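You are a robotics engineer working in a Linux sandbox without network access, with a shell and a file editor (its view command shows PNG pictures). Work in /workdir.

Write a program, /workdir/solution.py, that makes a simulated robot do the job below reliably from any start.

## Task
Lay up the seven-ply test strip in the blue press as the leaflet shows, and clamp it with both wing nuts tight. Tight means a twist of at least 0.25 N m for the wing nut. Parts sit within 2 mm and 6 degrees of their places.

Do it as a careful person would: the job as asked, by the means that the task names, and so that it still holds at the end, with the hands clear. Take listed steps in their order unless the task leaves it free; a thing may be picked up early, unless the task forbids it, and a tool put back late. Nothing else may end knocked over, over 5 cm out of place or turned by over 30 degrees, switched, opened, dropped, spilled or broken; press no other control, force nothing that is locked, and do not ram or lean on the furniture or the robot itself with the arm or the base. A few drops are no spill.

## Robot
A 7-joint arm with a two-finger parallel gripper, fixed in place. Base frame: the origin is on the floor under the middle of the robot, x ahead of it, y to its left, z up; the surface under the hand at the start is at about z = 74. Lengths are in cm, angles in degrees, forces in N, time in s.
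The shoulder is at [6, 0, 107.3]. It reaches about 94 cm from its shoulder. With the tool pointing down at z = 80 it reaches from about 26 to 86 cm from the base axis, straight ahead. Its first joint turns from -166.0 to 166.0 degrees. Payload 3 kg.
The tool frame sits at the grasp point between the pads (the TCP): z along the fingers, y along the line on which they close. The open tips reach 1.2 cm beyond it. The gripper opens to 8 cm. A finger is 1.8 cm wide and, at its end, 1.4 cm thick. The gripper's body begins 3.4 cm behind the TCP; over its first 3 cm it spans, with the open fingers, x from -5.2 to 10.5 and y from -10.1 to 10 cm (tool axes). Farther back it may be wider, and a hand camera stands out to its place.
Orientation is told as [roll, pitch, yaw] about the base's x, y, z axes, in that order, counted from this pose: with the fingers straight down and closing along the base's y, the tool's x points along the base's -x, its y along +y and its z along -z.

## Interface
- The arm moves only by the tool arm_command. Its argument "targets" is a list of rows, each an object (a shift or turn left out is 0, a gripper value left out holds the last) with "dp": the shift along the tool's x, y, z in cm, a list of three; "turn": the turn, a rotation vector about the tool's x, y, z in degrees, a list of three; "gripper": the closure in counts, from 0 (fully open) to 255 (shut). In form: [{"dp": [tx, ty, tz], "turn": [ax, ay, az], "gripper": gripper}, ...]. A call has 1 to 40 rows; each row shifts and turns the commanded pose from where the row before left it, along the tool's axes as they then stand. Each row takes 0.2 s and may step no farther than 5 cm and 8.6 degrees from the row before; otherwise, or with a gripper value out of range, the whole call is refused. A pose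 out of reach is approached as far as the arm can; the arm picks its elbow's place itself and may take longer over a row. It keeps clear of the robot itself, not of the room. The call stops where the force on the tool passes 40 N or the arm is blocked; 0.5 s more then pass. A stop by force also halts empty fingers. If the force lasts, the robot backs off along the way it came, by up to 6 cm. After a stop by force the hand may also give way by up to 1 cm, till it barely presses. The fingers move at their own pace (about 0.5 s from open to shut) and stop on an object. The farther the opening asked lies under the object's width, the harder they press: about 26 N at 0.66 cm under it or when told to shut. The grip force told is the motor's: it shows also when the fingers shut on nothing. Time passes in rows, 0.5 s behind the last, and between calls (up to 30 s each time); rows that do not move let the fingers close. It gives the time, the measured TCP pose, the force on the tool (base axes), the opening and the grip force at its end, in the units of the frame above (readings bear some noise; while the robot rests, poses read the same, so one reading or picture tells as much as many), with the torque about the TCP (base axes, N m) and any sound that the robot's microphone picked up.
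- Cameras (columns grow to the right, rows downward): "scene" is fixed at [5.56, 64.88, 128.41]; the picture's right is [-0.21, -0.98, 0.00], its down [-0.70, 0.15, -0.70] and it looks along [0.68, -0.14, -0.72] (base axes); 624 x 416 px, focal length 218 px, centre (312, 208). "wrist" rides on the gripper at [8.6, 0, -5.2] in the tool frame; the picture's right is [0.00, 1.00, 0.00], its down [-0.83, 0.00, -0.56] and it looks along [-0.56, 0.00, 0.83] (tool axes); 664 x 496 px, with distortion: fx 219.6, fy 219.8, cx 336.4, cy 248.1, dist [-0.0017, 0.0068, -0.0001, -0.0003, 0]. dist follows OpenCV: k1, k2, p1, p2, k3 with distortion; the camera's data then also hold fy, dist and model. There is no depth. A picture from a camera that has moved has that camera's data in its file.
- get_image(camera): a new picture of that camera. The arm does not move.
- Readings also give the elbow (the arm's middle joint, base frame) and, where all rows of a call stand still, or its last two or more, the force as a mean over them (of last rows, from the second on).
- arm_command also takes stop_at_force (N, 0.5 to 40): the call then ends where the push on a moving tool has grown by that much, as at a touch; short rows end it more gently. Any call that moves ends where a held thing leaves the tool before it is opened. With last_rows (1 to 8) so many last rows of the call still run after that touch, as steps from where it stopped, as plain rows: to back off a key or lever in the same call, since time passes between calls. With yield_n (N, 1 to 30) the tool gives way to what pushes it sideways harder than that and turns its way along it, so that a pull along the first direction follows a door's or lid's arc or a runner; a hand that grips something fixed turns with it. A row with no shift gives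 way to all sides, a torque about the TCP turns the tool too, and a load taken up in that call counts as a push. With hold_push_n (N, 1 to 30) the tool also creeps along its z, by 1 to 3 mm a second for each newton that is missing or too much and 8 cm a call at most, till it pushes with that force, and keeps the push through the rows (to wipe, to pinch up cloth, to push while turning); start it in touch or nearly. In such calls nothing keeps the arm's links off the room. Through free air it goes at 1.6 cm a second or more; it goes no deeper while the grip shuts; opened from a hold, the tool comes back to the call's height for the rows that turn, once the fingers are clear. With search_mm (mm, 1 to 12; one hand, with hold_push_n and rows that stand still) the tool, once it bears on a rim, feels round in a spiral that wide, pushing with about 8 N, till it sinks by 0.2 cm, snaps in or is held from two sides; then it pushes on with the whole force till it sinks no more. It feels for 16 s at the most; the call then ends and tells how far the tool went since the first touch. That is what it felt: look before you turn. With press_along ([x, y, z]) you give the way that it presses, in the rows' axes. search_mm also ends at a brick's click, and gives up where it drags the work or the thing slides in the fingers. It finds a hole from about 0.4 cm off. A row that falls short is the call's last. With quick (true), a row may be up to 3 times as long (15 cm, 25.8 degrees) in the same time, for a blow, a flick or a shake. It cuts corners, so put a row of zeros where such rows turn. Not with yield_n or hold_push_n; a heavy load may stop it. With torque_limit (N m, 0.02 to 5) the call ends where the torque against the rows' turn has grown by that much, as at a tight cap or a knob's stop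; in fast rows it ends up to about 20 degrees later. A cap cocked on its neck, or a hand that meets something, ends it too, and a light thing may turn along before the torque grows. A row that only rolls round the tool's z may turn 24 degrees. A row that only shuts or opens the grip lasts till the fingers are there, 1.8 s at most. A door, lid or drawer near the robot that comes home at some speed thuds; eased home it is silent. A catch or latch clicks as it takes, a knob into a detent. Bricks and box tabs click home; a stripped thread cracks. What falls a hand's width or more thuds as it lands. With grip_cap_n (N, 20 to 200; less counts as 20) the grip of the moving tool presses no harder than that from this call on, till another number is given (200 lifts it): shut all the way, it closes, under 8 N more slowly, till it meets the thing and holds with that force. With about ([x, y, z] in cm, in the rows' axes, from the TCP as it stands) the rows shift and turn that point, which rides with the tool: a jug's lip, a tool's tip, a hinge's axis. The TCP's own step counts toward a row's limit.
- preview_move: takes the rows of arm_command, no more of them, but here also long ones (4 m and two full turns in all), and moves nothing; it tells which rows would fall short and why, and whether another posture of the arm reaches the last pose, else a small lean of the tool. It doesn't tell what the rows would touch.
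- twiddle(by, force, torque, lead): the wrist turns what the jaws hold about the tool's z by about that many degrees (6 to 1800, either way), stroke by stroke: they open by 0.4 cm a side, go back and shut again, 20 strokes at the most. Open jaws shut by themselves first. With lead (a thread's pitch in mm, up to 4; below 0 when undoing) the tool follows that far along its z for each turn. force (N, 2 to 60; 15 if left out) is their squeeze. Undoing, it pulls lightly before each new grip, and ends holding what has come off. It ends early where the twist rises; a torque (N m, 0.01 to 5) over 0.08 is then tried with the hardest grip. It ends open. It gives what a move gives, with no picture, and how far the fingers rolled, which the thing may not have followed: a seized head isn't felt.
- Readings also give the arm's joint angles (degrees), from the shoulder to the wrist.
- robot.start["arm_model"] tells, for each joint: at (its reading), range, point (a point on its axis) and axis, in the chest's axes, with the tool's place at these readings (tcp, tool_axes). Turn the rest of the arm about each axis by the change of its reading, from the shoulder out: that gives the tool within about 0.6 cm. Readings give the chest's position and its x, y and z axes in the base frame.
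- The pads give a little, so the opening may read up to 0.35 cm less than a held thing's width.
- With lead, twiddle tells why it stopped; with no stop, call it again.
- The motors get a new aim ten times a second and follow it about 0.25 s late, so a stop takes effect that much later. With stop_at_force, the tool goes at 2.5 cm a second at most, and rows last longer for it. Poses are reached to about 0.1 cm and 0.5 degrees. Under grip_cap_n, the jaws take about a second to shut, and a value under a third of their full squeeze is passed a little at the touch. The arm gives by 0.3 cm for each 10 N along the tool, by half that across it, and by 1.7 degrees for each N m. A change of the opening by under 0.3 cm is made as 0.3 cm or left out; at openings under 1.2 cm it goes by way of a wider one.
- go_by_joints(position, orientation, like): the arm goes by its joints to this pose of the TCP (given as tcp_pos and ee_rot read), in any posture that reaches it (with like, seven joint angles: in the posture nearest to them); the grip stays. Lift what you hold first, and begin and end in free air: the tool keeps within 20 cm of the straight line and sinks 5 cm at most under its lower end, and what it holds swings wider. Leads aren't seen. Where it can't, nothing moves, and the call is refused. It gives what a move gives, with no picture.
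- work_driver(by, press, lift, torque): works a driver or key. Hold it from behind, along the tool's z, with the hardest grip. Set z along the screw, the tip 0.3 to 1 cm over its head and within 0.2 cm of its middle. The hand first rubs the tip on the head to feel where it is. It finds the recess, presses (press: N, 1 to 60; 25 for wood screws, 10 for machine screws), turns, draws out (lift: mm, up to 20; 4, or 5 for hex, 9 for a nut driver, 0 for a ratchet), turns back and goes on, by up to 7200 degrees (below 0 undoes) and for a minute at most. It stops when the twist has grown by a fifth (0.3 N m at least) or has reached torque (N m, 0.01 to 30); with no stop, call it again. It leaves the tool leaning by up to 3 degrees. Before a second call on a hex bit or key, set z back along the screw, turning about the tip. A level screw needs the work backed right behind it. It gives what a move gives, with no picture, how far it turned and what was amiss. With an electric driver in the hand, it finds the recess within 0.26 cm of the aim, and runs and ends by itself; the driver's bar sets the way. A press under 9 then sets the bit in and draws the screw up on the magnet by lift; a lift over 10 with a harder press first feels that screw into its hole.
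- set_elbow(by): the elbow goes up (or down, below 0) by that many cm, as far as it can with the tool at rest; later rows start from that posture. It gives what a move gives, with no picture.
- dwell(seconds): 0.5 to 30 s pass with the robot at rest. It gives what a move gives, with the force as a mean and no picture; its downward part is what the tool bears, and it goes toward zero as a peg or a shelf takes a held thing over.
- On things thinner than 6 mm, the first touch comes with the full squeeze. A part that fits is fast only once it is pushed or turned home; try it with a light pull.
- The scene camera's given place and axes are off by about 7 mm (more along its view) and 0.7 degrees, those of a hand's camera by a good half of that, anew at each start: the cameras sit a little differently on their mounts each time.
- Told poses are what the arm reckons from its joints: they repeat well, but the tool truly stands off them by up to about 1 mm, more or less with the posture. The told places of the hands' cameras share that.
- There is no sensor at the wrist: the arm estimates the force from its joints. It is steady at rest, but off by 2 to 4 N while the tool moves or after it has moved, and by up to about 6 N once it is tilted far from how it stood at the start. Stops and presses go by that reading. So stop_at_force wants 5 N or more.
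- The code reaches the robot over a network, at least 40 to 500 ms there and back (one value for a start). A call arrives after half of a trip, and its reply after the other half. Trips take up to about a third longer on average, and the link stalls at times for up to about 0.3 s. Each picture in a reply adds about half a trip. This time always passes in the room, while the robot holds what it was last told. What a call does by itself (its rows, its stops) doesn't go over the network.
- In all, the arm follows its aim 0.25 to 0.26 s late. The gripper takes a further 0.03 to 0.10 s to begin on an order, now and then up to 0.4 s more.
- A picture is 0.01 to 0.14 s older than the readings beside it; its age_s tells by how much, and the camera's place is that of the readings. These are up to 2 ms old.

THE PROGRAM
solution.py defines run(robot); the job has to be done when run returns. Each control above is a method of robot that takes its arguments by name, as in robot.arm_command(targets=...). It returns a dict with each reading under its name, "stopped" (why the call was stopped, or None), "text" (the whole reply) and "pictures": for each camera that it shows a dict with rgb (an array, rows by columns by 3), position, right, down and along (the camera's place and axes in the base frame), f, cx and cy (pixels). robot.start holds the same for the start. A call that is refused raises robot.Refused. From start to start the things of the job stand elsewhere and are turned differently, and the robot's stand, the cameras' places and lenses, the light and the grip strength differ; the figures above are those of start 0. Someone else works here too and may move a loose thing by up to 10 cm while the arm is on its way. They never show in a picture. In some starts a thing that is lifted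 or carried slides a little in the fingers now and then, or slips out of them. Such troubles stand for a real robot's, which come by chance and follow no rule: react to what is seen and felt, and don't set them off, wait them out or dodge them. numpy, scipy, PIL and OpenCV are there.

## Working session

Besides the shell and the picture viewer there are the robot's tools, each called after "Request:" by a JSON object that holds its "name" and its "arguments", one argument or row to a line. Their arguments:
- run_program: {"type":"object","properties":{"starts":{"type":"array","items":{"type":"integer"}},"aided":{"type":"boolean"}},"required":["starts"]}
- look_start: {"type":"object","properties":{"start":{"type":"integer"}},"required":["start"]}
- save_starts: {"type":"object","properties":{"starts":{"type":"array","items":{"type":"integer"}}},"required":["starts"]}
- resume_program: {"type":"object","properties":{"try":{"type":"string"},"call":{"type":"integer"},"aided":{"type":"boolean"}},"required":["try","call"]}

Start 0 reads:
time_s: 0.0
tcp_pos: [46.86, 26.17, 110.31]
ee_rot: [0.0, 0.0, 0.0]
wrist_force: [0.0, 0.0, 0.0]
wrist_torque: [0.0, 0.0, 0.0]
gripper_width: 8.0
grasp_force: 0.0
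joint angles: [32.0, -12.1, 0.6, 127.3, 0.1, 64.8, 32.5]
elbow: [7.21, 0.81, 139.91]
chest position: [-0.01, -0.0, 107.3]
chest axes: [[1.0, 0.0, 0.0], [0.0, 1.0, 0.0], [0.0, 0.0, 1.0]]
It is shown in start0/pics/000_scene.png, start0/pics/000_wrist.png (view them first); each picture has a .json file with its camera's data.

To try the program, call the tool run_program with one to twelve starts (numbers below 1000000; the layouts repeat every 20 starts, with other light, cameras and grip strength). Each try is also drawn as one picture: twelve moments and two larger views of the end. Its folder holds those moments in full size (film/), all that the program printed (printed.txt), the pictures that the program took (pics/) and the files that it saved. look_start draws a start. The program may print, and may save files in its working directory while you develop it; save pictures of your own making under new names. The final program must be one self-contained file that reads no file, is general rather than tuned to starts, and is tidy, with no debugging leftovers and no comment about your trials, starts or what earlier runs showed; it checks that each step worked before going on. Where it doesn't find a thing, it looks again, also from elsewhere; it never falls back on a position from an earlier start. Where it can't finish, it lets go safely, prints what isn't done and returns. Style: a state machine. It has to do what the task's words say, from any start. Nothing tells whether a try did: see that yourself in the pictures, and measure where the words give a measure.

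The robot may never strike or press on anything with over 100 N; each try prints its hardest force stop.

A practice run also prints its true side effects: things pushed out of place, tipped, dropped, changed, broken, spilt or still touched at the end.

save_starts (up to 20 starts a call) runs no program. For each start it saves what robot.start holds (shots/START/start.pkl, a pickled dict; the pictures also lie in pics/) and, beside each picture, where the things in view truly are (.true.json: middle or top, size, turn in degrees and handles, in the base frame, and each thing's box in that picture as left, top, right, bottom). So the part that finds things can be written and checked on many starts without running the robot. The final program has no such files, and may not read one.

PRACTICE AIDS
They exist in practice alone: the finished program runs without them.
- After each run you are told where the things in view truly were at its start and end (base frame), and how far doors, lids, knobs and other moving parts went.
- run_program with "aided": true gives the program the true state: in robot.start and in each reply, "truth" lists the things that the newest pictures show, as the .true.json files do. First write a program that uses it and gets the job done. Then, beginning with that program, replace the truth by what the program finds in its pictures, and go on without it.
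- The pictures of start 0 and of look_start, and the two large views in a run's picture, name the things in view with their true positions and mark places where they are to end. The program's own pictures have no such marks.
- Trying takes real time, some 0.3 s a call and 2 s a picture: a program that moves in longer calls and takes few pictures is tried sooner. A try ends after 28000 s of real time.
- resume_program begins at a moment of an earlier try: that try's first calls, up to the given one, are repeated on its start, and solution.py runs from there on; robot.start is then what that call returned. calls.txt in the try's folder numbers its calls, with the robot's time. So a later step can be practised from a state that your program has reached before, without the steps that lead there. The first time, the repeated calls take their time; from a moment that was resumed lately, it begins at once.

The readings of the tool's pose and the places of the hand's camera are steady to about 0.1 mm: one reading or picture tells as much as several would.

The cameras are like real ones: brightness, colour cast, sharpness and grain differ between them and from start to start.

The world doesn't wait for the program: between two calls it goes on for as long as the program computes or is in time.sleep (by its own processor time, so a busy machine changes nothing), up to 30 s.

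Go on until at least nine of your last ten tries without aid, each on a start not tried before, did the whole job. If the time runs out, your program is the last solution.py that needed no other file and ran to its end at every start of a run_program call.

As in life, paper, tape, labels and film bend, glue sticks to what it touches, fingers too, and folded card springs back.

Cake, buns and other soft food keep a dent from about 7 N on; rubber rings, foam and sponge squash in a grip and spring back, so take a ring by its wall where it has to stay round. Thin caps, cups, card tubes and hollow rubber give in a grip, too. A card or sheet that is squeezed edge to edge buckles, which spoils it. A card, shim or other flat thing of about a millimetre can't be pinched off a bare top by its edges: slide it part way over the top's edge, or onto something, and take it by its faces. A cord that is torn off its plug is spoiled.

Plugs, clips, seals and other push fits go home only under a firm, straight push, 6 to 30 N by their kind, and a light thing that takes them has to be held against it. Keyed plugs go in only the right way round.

```bash
cd /workdir; ls -laR . | head -50; cat start0/pics/*.json; nproc; free -g; python3 -c "import cv2, scipy, numpy; print(cv2.__version__, scipy.__version__, numpy.__version__)"
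```

```text
.:
total 16
drwxr-xr-x  4 agent agent 4096 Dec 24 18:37 .
drwxr-xr-x 22 root  root  4096 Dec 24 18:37 ..
drwxr-xr-x  2 agent agent 4096 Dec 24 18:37 pics
drwxr-xr-x  3 agent agent 4096 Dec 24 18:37 start0

./pics:
total 8
drwxr-xr-x 2 agent agent 4096 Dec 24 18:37 .
drwxr-xr-x 4 agent agent 4096 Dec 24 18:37 ..

./start0:
total 12
drwxr-xr-x 3 agent agent 4096 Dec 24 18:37 .
drwxr-xr-x 4 agent agent 4096 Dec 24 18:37 ..
drwxr-xr-x 2 agent agent 4096 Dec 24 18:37 pics

./start0/pics:
total 868
drwxr-xr-x 2 agent agent   4096 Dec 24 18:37 .
drwxr-xr-x 3 agent agent   4096 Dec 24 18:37 ..
-rw-r--r-- 1 agent agent    196 Jan  1  1970 000_scene.json
-rw-r--r-- 1 agent agent 445936 Jan  1  1970 000_scene.png
-rw-r--r-- 1 agent agent    272 Jan  1  1970 000_wrist.json
-rw-r--r-- 1 agent agent 422727 Jan  1  1970 000_wrist.png
{"position": [5.56, 64.88, 128.41], "right": [-0.2074, -0.9783, 0.0], "down": [-0.7032, 0.1491, -0.6952], "along": [0.6801, -0.1442, -0.7188], "f": 218.1, "cx": 312.0, "cy": 208.0, "age_s": 0.022}{"position": [38.18, 26.17, 115.47], "right": [0.0011, 1.0, 0.0001], "down": [0.827, -0.0009, 0.5623], "along": [0.5623, -0.0005, -0.827], "f": 219.6, "cx": 336.4, "cy": 248.1, "fy": 219.8, "dist": [-0.0017, 0.0068, -0.0001, -0.0003, 0], "model": "radial", "age_s": 0.026}2
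               total        used        free      shared  buff/cache   available
Mem:               3           0           3           0           0           3
Swap:              0           0           0
4.12.0 1.16.1 2.3.5
```

View /workdir/start0/pics/000_scene.png

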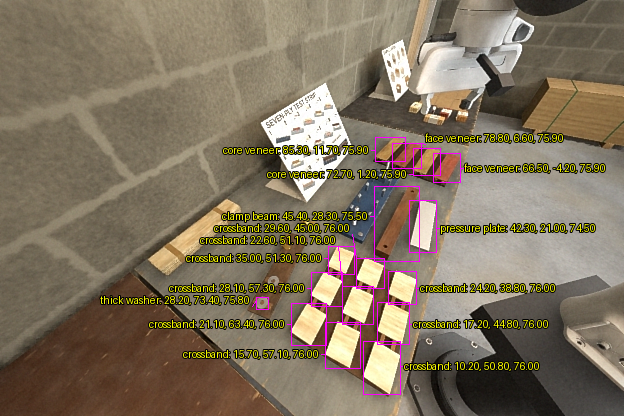

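View /workdir/start0/pics/000_wrist.png

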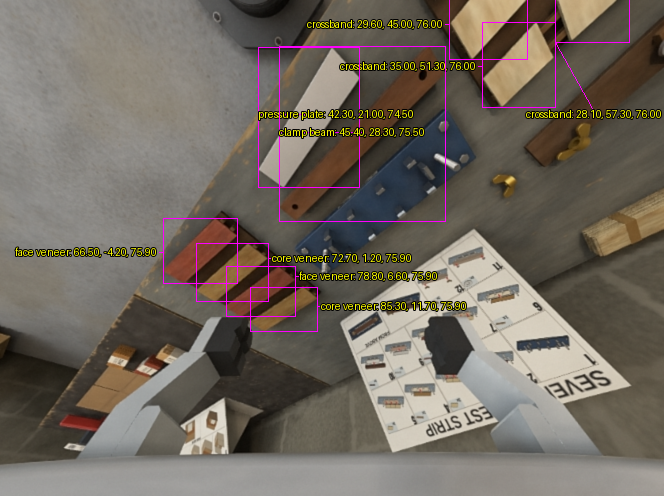

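Request:
{"name": "save_starts", "arguments": {
  "starts": [0,1,2,3,4,5,6,7,8,9,10,11,12,13,14,15,16,17,18,19]
}}

```text
shots/0: start.pkl, pics/000_scene.true.json, pics/000_wrist.true.json
shots/1: start.pkl, pics/000_scene.true.json, pics/000_wrist.true.json
shots/2: start.pkl, pics/000_scene.true.json, pics/000_wrist.true.json
shots/3: start.pkl, pics/000_scene.true.json, pics/000_wrist.true.json
shots/4: start.pkl, pics/000_scene.true.json, pics/000_wrist.true.json
shots/5: start.pkl, pics/000_scene.true.json, pics/000_wrist.true.json
shots/6: start.pkl, pics/000_scene.true.json, pics/000_wrist.true.json
shots/7: start.pkl, pics/000_scene.true.json, pics/000_wrist.true.json
shots/8: start.pkl, pics/000_scene.true.json, pics/000_wrist.true.json
shots/9: start.pkl, pics/000_scene.true.json, pics/000_wrist.true.json
shots/10: start.pkl, pics/000_scene.true.json, pics/000_wrist.true.json
shots/11: start.pkl, pics/000_scene.true.json, pics/000_wrist.true.json
shots/12: start.pkl, pics/000_scene.true.json, pics/000_wrist.true.json
shots/13: start.pkl, pics/000_scene.true.json, pics/000_wrist.true.json
shots/14: start.pkl, pics/000_scene.true.json, pics/000_wrist.true.json
shots/15: start.pkl, pics/000_scene.true.json, pics/000_wrist.true.json
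shots/16: start.pkl, pics/000_scene.true.json, pics/000_wrist.true.json
shots/17: start.pkl, pics/000_scene.true.json, pics/000_wrist.true.json
shots/18: start.pkl, pics/000_scene.true.json, pics/000_wrist.true.json
shots/19: start.pkl, pics/000_scene.true.json, pics/000_wrist.true.json
```

```bash
cd /workdir; ls -R shots | head -30; ls pics | head; for f in shots/0/pics/*.true.json; do echo $f; cat $f; echo; done
```

```text
shots:
0
1
10
11
12
13
14
15
16
17
18
19
2
3
4
5
6
7
8
9

shots/0:
pics
start.pkl

shots/0/pics:
000_scene.json
000_scene.png
000_scene.true.json
shots/0/pics/000_scene.true.json
{"time_s": 0.0, "things": [{"name": "face veneer", "centre": [66.5, -4.2, 75.9], "size": [21.0, 5.2, 0.3], "yaw": -51.0, "tilt": 0, "foot_top_z": [75.8, 76.1], "box": [433, 153, 460, 182]}, {"name": "crossband", "centre": [10.2, 50.8, 76.0], "size": [7.0, 5.2, 0.4], "yaw": -43.0, "tilt": 0, "foot_top_z": [75.8, 76.2], "box": [363, 341, 400, 394]}, {"name": "crossband", "centre": [17.2, 44.8, 76.0], "size": [7.0, 5.2, 0.4], "yaw": -41.0, "tilt": 0, "foot_top_z": [75.8, 76.2], "box": [377, 302, 409, 344]}, {"name": "crossband", "centre": [24.2, 38.8, 76.0], "size": [7.0, 5.2, 0.4], "yaw": -42.0, "tilt": 0, "foot_top_z": [75.8, 76.2], "box": [388, 271, 416, 304]}, {"name": "core veneer", "centre": [72.7, 1.2, 75.9], "size": [21.0, 5.2, 0.3], "yaw": -49.0, "tilt": 0, "foot_top_z": [75.8, 76.1], "box": [413, 148, 440, 175]}, {"name": "crossband", "centre": [15.7, 57.1, 76.0], "size": [7.0, 5.2, 0.4], "yaw": -38.0, "tilt": 0, "foot_top_z": [75.8, 76.2], "box": [325, 322, 360, 368]}, {"name": "crossband", "centre": [22.6, 51.1, 76.0], "size": [7.0, 5.2, 0.4], "yaw": -40.0, "tilt": 0, "foot_top_z": [75.8, 76.2], "box": [342, 286, 373, 324]}, {"name": "crossband", "centre": [29.6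, 45.0, 76.0], "size": [7.0, 5.2, 0.4], "yaw": -41.0, "tilt": 0, "foot_top_z": [75.8, 76.2], "box": [356, 258, 384, 288]}, {"name": "core veneer", "centre": [85.3, 11.7, 75.9], "size": [21.0, 5.2, 0.3], "yaw": -50.0, "tilt": 0, "foot_top_z": [75.8, 76.1], "box": [375, 137, 405, 161]}, {"name": "crossband", "centre": [21.1, 63.4, 76.0], "size": [7.0, 5.2, 0.4], "yaw": -43.0, "tilt": 0, "foot_top_z": [75.8, 76.2], "box": [291, 303, 326, 345]}, {"name": "crossband", "centre": [28.1, 57.3, 76.0], "size": [7.0, 5.2, 0.4], "yaw": -42.0, "tilt": 0, "foot_top_z": [75.8, 76.2], "box": [311, 272, 342, 306]}, {"name": "crossband", "centre": [35.0, 51.3, 76.0], "size": [7.0, 5.2, 0.4], "yaw": -39.0, "tilt": 0, "foot_top_z": [75.8, 76.2], "box": [328, 246, 354, 274]}, {"name": "face veneer", "centre": [78.8, 6.6, 75.9], "size": [21.0, 5.2, 0.3], "yaw": -50.0, "tilt": 0, "foot_top_z": [75.8, 76.1], "box": [392, 143, 421, 168]}, {"name": "pressure plate", "centre": [42.3, 21.0, 74.5], "size": [21.0, 5.2, 1.0], "yaw": -39.0, "tilt": 0, "foot_top_z": [74.0, 75.0], "box": [409, 200, 436, 252]}, {"name": "clamp beam", "centre": [45.4, 28.3, 75.5], "size": [32.0, 4.0, 3.0], "yaw": -45.0, "tilt": 0, "foot_top_z": [74.0, 77.0], "box": [374, 186, 419, 261]}, {"name": "thick washer", "centre": [28.2, 73.4, 75.8], "size": [2.8, 2.7, 0.4], "yaw": -33.0, "tilt": 0, "foot_top_z": [75.6, 76.0], "box": [256, 297, 268, 309]}]}
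shots/0/pics/000_wrist.true.json
{"time_s": 0.0, "things": [{"name": "face veneer", "centre": [66.5, -4.2, 75.9], "size": [21.0, 5.2, 0.3], "yaw": -51.0, "tilt": 0, "foot_top_z": [75.8, 76.1], "box": [163, 218, 237, 283]}, {"name": "crossband", "centre": [10.2, 50.8, 76.0], "size": [7.0, 5.2, 0.4], "yaw": -43.0, "tilt": 0, "foot_top_z": [75.8, 76.2]}, {"name": "crossband", "centre": [17.2, 44.8, 76.0], "size": [7.0, 5.2, 0.4], "yaw": -41.0, "tilt": 0, "foot_top_z": [75.8, 76.2]}, {"name": "crossband", "centre": [24.2, 38.8, 76.0], "size": [7.0, 5.2, 0.4], "yaw": -42.0, "tilt": 0, "foot_top_z": [75.8, 76.2]}, {"name": "core veneer", "centre": [72.7, 1.2, 75.9], "size": [21.0, 5.2, 0.3], "yaw": -49.0, "tilt": 0, "foot_top_z": [75.8, 76.1], "box": [196, 243, 268, 301]}, {"name": "crossband", "centre": [15.7, 57.1, 76.0], "size": [7.0, 5.2, 0.4], "yaw": -38.0, "tilt": 0, "foot_top_z": [75.8, 76.2]}, {"name": "crossband", "centre": [22.6, 51.1, 76.0], "size": [7.0, 5.2, 0.4], "yaw": -40.0, "tilt": 0, "foot_top_z": [75.8, 76.2]}, {"name": "crossband", "centre": [29.6, 45.0, 76.0], "size": [7.0, 5.2, 0.4], "yaw": -41.0, "tilt": 0, "foot_top_z": [75.8, 76.2], "box": [449, -5, 527, 59]}, {"name": "core veneer", "centre": [85.3, 11.7, 75.9], "size": [21.0, 5.2, 0.3], "yaw": -50.0, "tilt": 0, "foot_top_z": [75.8, 76.1], "box": [250, 287, 317, 331]}, {"name": "crossband", "centre": [21.1, 63.4, 76.0], "size": [7.0, 5.2, 0.4], "yaw": -43.0, "tilt": 0, "foot_top_z": [75.8, 76.2]}, {"name": "crossband", "centre": [28.1, 57.3, 76.0], "size": [7.0, 5.2, 0.4], "yaw": -42.0, "tilt": 0, "foot_top_z": [75.8, 76.2], "box": [555, -12, 629, 42]}, {"name": "crossband", "centre": [35.0, 51.3, 76.0], "size": [7.0, 5.2, 0.4], "yaw": -39.0, "tilt": 0, "foot_top_z": [75.8, 76.2], "box": [482, 22, 555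, 107]}, {"name": "face veneer", "centre": [78.8, 6.6, 75.9], "size": [21.0, 5.2, 0.3], "yaw": -50.0, "tilt": 0, "foot_top_z": [75.8, 76.1], "box": [226, 266, 295, 316]}, {"name": "pressure plate", "centre": [42.3, 21.0, 74.5], "size": [21.0, 5.2, 1.0], "yaw": -39.0, "tilt": 0, "foot_top_z": [74.0, 75.0], "box": [258, 47, 359, 187]}, {"name": "clamp beam", "centre": [45.4, 28.3, 75.5], "size": [32.0, 4.0, 3.0], "yaw": -45.0, "tilt": 0, "foot_top_z": [74.0, 77.0], "box": [279, 46, 445, 221]}, {"name": "thick washer", "centre": [28.2, 73.4, 75.8], "size": [2.8, 2.7, 0.4], "yaw": -33.0, "tilt": 0, "foot_top_z": [75.6, 76.0]}]}
```

```bash
cd /workdir; ls shots/0/pics; python3 -c "
import pickle
d=pickle.load(open('shots/0/start.pkl','rb'))
for k,v in d.items():
    if k=='pictures':
        for c,p in v.items():
            print(c,{a:(b if a!='rgb' else b.shape) for a,b in p.items()})
    else: print(k,':',v)
"
mkdir -p v; python3 -c "
import cv2,numpy as np
for j in range(4):
  ims=[cv2.imread(f'shots/{i}/pics/000_scene.png') for i in range(j*6,min(20,j*6+6))]
  while len(ims)<6: ims.append(ims[0]*0)
  cv2.imwrite(f'v/sc{j}.png',np.vstack([np.hstack(ims[k*3:k*3+3]) for k in range(2)]))
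  ims=[cv2.imread(f'shots/{i}/pics/000_wrist.png') for i in range(j*6,min(20,j*6+6))]
  while len(ims)<6: ims.append(ims[0]*0)
  cv2.imwrite(f'v/wr{j}.png',np.vstack([np.hstack(ims[k*3:k*3+3]) for k in range(2)]))
"
```

```text
000_scene.json
000_scene.png
000_scene.true.json
000_wrist.json
000_wrist.png
000_wrist.true.json
stopped : None
text : time_s: 0.0
tcp_pos: [46.86, 26.17, 110.31]
ee_rot: [0.0, 0.0, 0.0]
wrist_force: [0.0, 0.0, 0.0]
wrist_torque: [0.0, 0.0, 0.0]
gripper_width: 8.0
grasp_force: 0.0
joint angles: [32.0, -12.1, 0.6, 127.3, 0.1, 64.8, 32.5]
elbow: [7.21, 0.81, 139.91]
chest position: [-0.01, -0.0, 107.3]
chest axes: [[1.0, 0.0, 0.0], [0.0, 1.0, 0.0], [0.0, 0.0, 1.0]]
time_s : 0.0
tcp_pos : [46.86, 26.17, 110.31]
ee_rot : [0.0, 0.0, 0.0]
wrist_force : [0.0, 0.0, 0.0]
wrist_torque : [0.0, 0.0, 0.0]
gripper_width : 8.0
grasp_force : 0.0
joint angles : [32.0, -12.1, 0.6, 127.3, 0.1, 64.8, 32.5]
elbow : [7.21, 0.81, 139.91]
chest position : [-0.01, -0.0, 107.3]
chest axes : [[1.0, 0.0, 0.0], [0.0, 1.0, 0.0], [0.0, 0.0, 1.0]]
scene {'position': array([  5.56,  64.88, 128.41]), 'right': array([-0.2074, -0.9783,  0.    ]), 'down': array([-0.7032,  0.1491, -0.6952]), 'along': array([ 0.6801, -0.1442, -0.7188]), 'f': 218.1, 'cx': 312.0, 'cy': 208.0, 'age_s': 0.022, 'rgb': (416, 624, 3)}
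wrist {'position': array([ 38.18,  26.17, 115.47]), 'right': array([1.1e-03, 1.0e+00, 1.0e-04]), 'down': array([ 0.827 , -0.0009,  0.5623]), 'along': array([ 5.623e-01, -5.000e-04, -8.270e-01]), 'f': 219.6, 'cx': 336.4, 'cy': 248.1, 'fy': 219.8, 'dist': array([-0.0017,  0.0068, -0.0001, -0.0003,  0.    ]), 'model': 'radial', 'age_s': 0.026, 'rgb': (496, 664, 3)}
arm_model : {'at': [32.02, -12.08, 0.56, 127.3, 0.11, 64.8, 32.53], 'range': [[-164.0, 164.0], [-99.0, 99.0], [-164.0, 164.0], [6.0, 174.0], [-164.0, 164.0], [-33.0, 179.0], [-209.0, 119.0]], 'point': [[6.0, 0.0, 0.0], [6.0, 0.0, 0.0], [0.39, -3.51, 30.9], [7.19, 0.84, 32.63], [39.44, 21.41, 23.73], [39.44, 21.41, 23.73], [46.86, 26.14, 13.03]], 'axis': [[0.0, 0.0, 1.0], [-0.5302, 0.8478, 0.0], [-0.1775, -0.111, 0.9778], [-0.5383, 0.8428, -0.002], [0.763, 0.4863, -0.426], [-0.5376, 0.8432, -0.0003], [-0.0001, -0.0004, -1.0]], 'slides': [False, False, False, False, False, False, False], 'tcp': [46.86, 26.14, 3.03], 'tool_axes': [[-1.0, 0.0002, 0.0001], [0.0002, 1.0, -0.0004], [-0.0001, -0.0004, -1.0]]}
```

View /workdir/v/sc0.png

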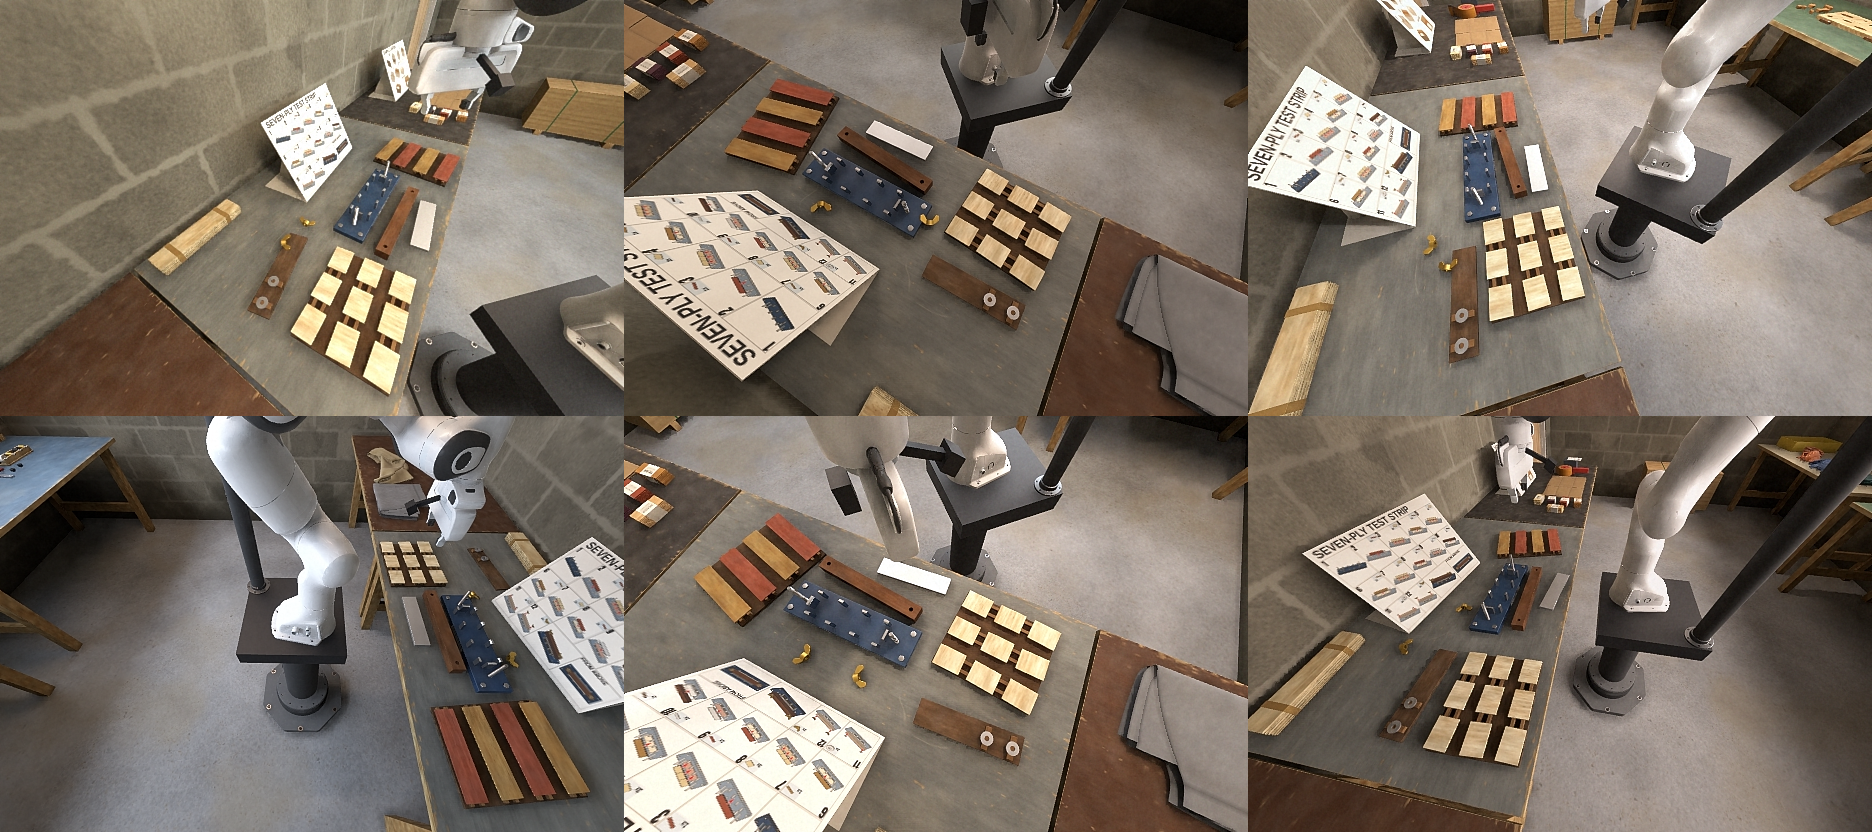

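View /workdir/v/wr0.png

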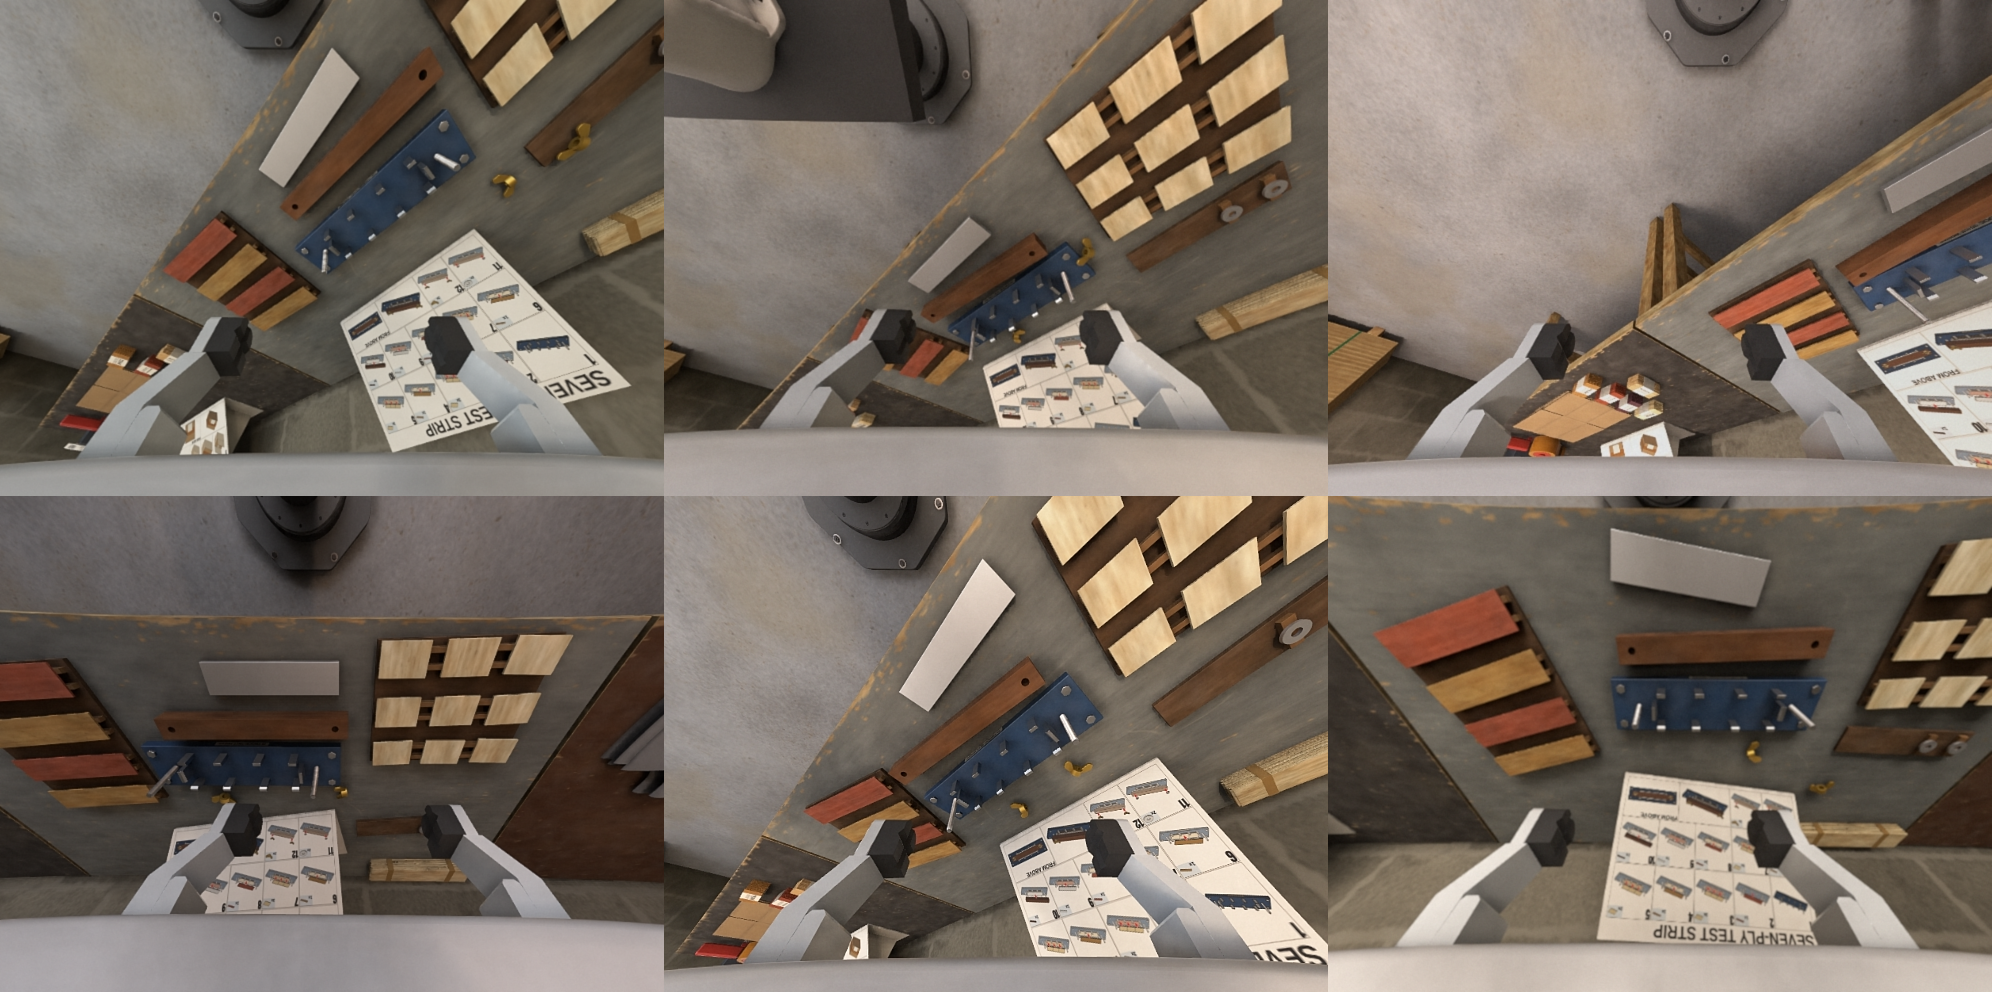

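```bash
cd /workdir; python3 -c "
import json,pickle
for i in range(20):
    d=pickle.load(open(f'shots/{i}/start.pkl','rb'))
    print('==',i,d['tcp_pos'],d['ee_rot'],d['chest position'],d['joint angles'],'f',d['pictures']['wrist']['f'], d['pictures']['wrist']['rgb'].shape,d['pictures']['wrist']['dist'])
    T={}
    for c in ('scene','wrist'):
        for t in json.load(open(f'shots/{i}/pics/000_{c}.true.json'))['things']:
            T[(t['name'],tuple(t['centre']))]=t
    for k,t in sorted(T.items()):
        if t['name']!='crossband' and 'veneer' not in t['name']: print('  ',t['name'],t['centre'],t['size'],t['yaw'],t['tilt'],{a:b for a,b in t.items() if a not in ('name','centre','size','yaw','tilt','box','foot_top_z')})
"
```

```text
== 0 [46.86, 26.17, 110.31] [0.0, 0.0, 0.0] [-0.01, -0.0, 107.3] [32.0, -12.1, 0.6, 127.3, 0.1, 64.8, 32.5] f 219.6 (496, 664, 3) [-0.0017  0.0068 -0.0001 -0.0003  0.    ]
   clamp beam [45.4, 28.3, 75.5] [32.0, 4.0, 3.0] -45.0 0 {}
   pressure plate [42.3, 21.0, 74.5] [21.0, 5.2, 1.0] -39.0 0 {}
   thick washer [28.2, 73.4, 75.8] [2.8, 2.7, 0.4] -33.0 0 {}
== 1 [22.16, 33.97, 104.41] [0.0, 0.0, -0.1] [0.0, 0.01, 107.31] [63.3, -28.7, 1.2, 151.5, 0.7, 57.2, 64.0] f 219.6 (496, 664, 3) [-0.0017  0.0068 -0.0001 -0.0003  0.    ]
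   clamp beam [45.9, 29.2, 75.5] [32.0, 4.0, 3.0] -50.0 0 {}
   pressure plate [40.2, 23.2, 74.5] [21.0, 5.2, 1.0] -44.0 0 {}
   thick washer [25.3, 76.9, 75.8] [2.8, 2.7, 0.4] -44.0 0 {}
== 2 [40.55, -16.36, 101.71] [0.0, 0.1, 0.0] [0.01, 0.0, 107.32] [-7.8, -26.3, -17.5, 152.8, -9.7, 52.9, -17.8] f 219.6 (496, 664, 3) [-0.0017  0.0068 -0.0001 -0.0003  0.    ]
   clamp beam [47.1, 28.0, 75.5] [32.0, 4.0, 3.0] -39.0 0 {}
   pressure plate [37.8, 25.7, 74.5] [21.0, 5.2, 1.0] -48.0 0 {}
   thick washer [22.5, 76.0, 75.8] [2.8, 2.7, 0.4] -46.0 0 {}
== 3 [39.26, 12.03, 103.13] [0.0, 0.0, 0.0] [0.03, -0.01, 107.3] [27.0, -32.5, -7.1, 156.2, -4.5, 56.2, 23.6] f 219.6 (496, 664, 3) [-0.0017  0.0068 -0.0001 -0.0003  0.    ]
   clamp beam [49.2, -2.4, 75.5] [32.0, 4.0, 3.0] -89.0 0 {}
   pressure plate [41.3, 1.5, 74.5] [21.0, 5.2, 1.0] -90.0 0 {}
   wing nut [66.0, 12.7, 75.1] [5.4, 2.0, 2.6] 9.0 86 {}
== 4 [38.99, 40.19, 102.8] [0.0, 0.0, 0.0] [0.0, 0.0, 107.29] [50.1, -1.9, 0.5, 127.6, 0.0, 54.4, 50.6] f 219.6 (496, 664, 3) [-0.0017  0.0068 -0.0001 -0.0003  0.    ]
   clamp beam [49.1, 33.1, 75.5] [32.0, 4.0, 3.0] -51.0 0 {}
   pressure plate [36.4, 33.4, 74.5] [21.0, 5.2, 1.0] -41.0 0 {}
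   thick washer [29.9, 82.2, 75.8] [2.8, 2.7, 0.4] -40.0 0 {}
== 5 [44.76, -0.22, 107.56] [-0.1, 0.1, 0.2] [-0.0, -0.0, 107.3] [-0.3, -28.4, 0.0, 146.4, -0.1, 62.1, -0.4] f 219.6 (496, 664, 3) [-0.0017  0.0068 -0.0001 -0.0003  0.    ]
   clamp beam [43.3, 8.5, 75.5] [32.0, 4.0, 3.0] -88.0 0 {}
   pressure plate [34.0, 3.0, 74.5] [21.0, 5.2, 1.0] -98.0 0 {}
   thick washer [62.4, 58.7, 75.8] [2.8, 2.7, 0.4] -93.0 0 {}
== 6 [51.1, 16.72, 103.37] [0.0, 0.0, 0.0] [0.02, -0.0, 107.29] [20.2, -8.8, 0.1, 134.5, 0.0, 54.3, 20.4] f 219.6 (496, 664, 3) [-0.0017  0.0068 -0.0001 -0.0003  0.    ]
   clamp beam [39.9, 27.4, 75.5] [32.0, 4.0, 3.0] -40.0 0 {}
   pressure plate [27.8, 27.4, 74.5] [21.0, 5.2, 1.0] -48.0 0 {}
   thick washer [25.8, 74.9, 75.8] [2.8, 2.7, 0.4] -48.0 0 {}
== 7 [21.2, 49.49, 104.47] [0.0, 0.0, -0.1] [-0.01, -0.01, 107.29] [71.8, -3.4, 1.1, 126.7, 0.1, 56.8, 73.0] f 219.6 (496, 664, 3) [-0.0017  0.0068 -0.0001 -0.0003  0.    ]
   clamp beam [35.8, 31.7, 75.5] [32.0, 4.0, 3.0] -46.0 0 {}
   pressure plate [36.4, 18.2, 74.5] [21.0, 5.2, 1.0] -42.0 0 {}
   thick washer [19.1, 80.3, 75.8] [2.8, 2.7, 0.4] -52.0 0 {}
== 8 [48.38, -1.65, 106.63] [0.0, 0.0, -0.1] [0.01, 0.01, 107.3] [-0.4, -21.1, -1.7, 141.7, -0.7, 59.4, -1.6] f 219.6 (496, 664, 3) [-0.0017  0.0068 -0.0001 -0.0003  0.    ]
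   clamp beam [30.2, 36.4, 75.5] [32.0, 4.0, 3.0] -44.0 0 {}
   pressure plate [25.4, 31.2, 74.5] [21.0, 5.2, 1.0] 139.0 0 {}
   thick washer [13.6, 79.5, 75.8] [2.8, 2.7, 0.4] -46.0 0 {}
== 9 [49.75, -15.81, 107.04] [0.2, 0.0, 0.2] [-0.0, 0.0, 107.29] [6.4, -15.4, -25.0, 134.1, -7.2, 60.2, -14.4] f 219.6 (496, 664, 3) [-0.0017  0.0068 -0.0001 -0.0003  0.    ]
   clamp beam [34.1, 27.3, 75.5] [32.0, 4.0, 3.0] -58.0 0 {}
   pressure plate [57.6, 40.0, 74.5] [21.0, 5.2, 1.0] -51.0 0 {}
   thick washer [16.7, 76.0, 75.8] [2.8, 2.7, 0.4] -44.0 0 {}
== 10 [36.96, 42.04, 106.38] [-0.1, 0.0, 0.0] [-0.01, 0.02, 107.3] [53.2, -3.8, 0.4, 124.2, 0.0, 59.7, 53.7] f 219.6 (496, 664, 3) [-0.0017  0.0068 -0.0001 -0.0003  0.    ]
   clamp beam [38.0, 37.8, 75.5] [32.0, 4.0, 3.0] -45.0 0 {}
   pressure plate [30.5, 34.6, 74.5] [21.0, 5.2, 1.0] -51.0 0 {}
   thick washer [21.9, 78.8, 75.8] [2.8, 2.7, 0.4] -47.0 0 {}
== 11 [39.8, 9.99, 107.6] [0.0, 0.0, 0.0] [0.0, 0.01, 107.31] [16.1, -35.5, 0.3, 151.7, 0.2, 63.9, 16.3] f 219.6 (496, 664, 3) [-0.0017  0.0068 -0.0001 -0.0003  0.    ]
   clamp beam [38.2, 29.2, 75.5] [32.0, 4.0, 3.0] -46.0 0 {}
   pressure plate [40.2, 16.2, 74.5] [21.0, 5.2, 1.0] -52.0 0 {}
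   thick washer [15.2, 77.3, 75.8] [2.8, 2.7, 0.4] -37.0 0 {}
== 12 [46.78, -12.95, 107.58] [0.0, -0.1, 0.0] [-0.0, 0.01, 107.34] [-12.4, -21.0, -4.9, 140.1, -2.0, 60.7, -16.0] f 219.6 (496, 664, 3) [-0.0017  0.0068 -0.0001 -0.0003  0.    ]
   clamp beam [38.5, 36.2, 75.5] [32.0, 4.0, 3.0] -44.0 0 {}
   pressure plate [36.2, 26.3, 74.5] [21.0, 5.2, 1.0] -49.0 0 {}
   thick washer [25.9, 82.7, 75.8] [2.8, 2.7, 0.4] -24.0 0 {}
== 13 [34.17, -16.96, 105.07] [0.0, -0.1, 0.0] [-0.01, -0.0, 107.32] [-25.2, -39.4, -5.6, 157.9, -4.0, 61.3, -27.6] f 219.6 (496, 664, 3) [-0.0017  0.0068 -0.0001 -0.0003  0.    ]
   clamp beam [40.0, 28.1, 75.5] [32.0, 4.0, 3.0] -42.0 0 {}
   pressure plate [41.3, 13.8, 74.5] [21.0, 5.2, 1.0] -39.0 0 {}
   thick washer [20.3, 74.0, 75.8] [2.8, 2.7, 0.4] -32.0 0 {}
== 14 [51.11, 6.86, 105.19] [0.0, 0.0, 0.0] [0.0, -0.0, 107.32] [8.7, -14.3, 0.0, 137.5, 0.0, 56.9, 8.7] f 219.6 (496, 664, 3) [-0.0017  0.0068 -0.0001 -0.0003  0.    ]
   clamp beam [35.7, 28.4, 75.5] [32.0, 4.0, 3.0] 131.0 0 {}
   pressure plate [29.7, 22.5, 74.5] [21.0, 5.2, 1.0] -51.0 0 {}
   wing nut [3.5, 76.0, 75.0] [5.4, 2.0, 2.6] 6.0 90 {}
== 15 [52.92, -8.97, 108.18] [0.0, 0.0, 0.0] [-0.0, 0.01, 107.29] [-0.2, -12.6, -10.1, 130.8, -2.5, 61.6, -8.8] f 219.6 (496, 664, 3) [-0.0017  0.0068 -0.0001 -0.0003  0.    ]
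   clamp beam [33.7, 37.6, 75.5] [32.0, 4.0, 3.0] -46.0 0 {}
   pressure plate [26.9, 30.1, 74.5] [21.0, 5.2, 1.0] 136.0 0 {}
   thick washer [15.9, 78.1, 75.8] [2.8, 2.7, 0.4] -45.0 0 {}
== 16 [35.26, -33.35, 105.9] [0.0, -0.1, 0.0] [0.01, 0.0, 107.29] [3.1, -26.1, -48.4, 138.2, -21.9, 61.6, -31.3] f 219.6 (496, 664, 3) [-0.0017  0.0068 -0.0001 -0.0003  0.    ]
   clamp beam [58.1, -10.7, 75.5] [32.0, 4.0, 3.0] -89.0 0 {}
   pressure plate [49.2, -14.3, 74.5] [21.0, 5.2, 1.0] -79.0 0 {}
   thick washer [75.9, 27.4, 75.8] [2.8, 2.7, 0.4] -94.0 0 {}
== 17 [39.1, 10.56, 107.26] [0.0, 0.0, 0.0] [0.01, -0.01, 107.28] [20.4, -36.4, -2.4, 152.8, -1.6, 63.7, 19.1] f 219.6 (496, 664, 3) [-0.0017  0.0068 -0.0001 -0.0003  0.    ]
   clamp beam [38.4, -6.6, 75.5] [32.0, 4.0, 3.0] -89.0 0 {}
   pressure plate [29.6, -0.4, 74.5] [21.0, 5.2, 1.0] 78.0 0 {}
   thick washer [65.6, 39.3, 75.8] [2.8, 2.7, 0.4] -94.0 0 {}
== 18 [45.28, 5.9, 107.18] [0.0, 0.0, 0.0] [-0.0, 0.0, 107.3] [8.0, -26.4, 0.5, 145.4, 0.2, 61.0, 8.4] f 219.6 (496, 664, 3) [-0.0017  0.0068 -0.0001 -0.0003  0.    ]
   clamp beam [42.6, 5.1, 75.5] [32.0, 4.0, 3.0] -88.0 0 {}
   pressure plate [33.5, 6.8, 74.5] [21.0, 5.2, 1.0] -87.0 0 {}
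   thick washer [60.0, 58.4, 75.8] [2.8, 2.7, 0.4] -88.0 0 {}
== 19 [40.11, 38.69, 101.92] [0.0, 0.0, 0.0] [0.0, 0.01, 107.31] [47.7, -2.0, 0.9, 129.0, 0.0, 53.0, 48.6] f 219.6 (496, 664, 3) [-0.0017  0.0068 -0.0001 -0.0003  0.    ]
   clamp beam [39.8, 27.2, 75.5] [32.0, 4.0, 3.0] -44.0 0 {}
   pressure plate [35.4, 19.5, 74.5] [21.0, 5.2, 1.0] -39.0 0 {}
   thick washer [23.2, 70.4, 75.8] [2.8, 2.7, 0.4] -44.0 0 {}
```

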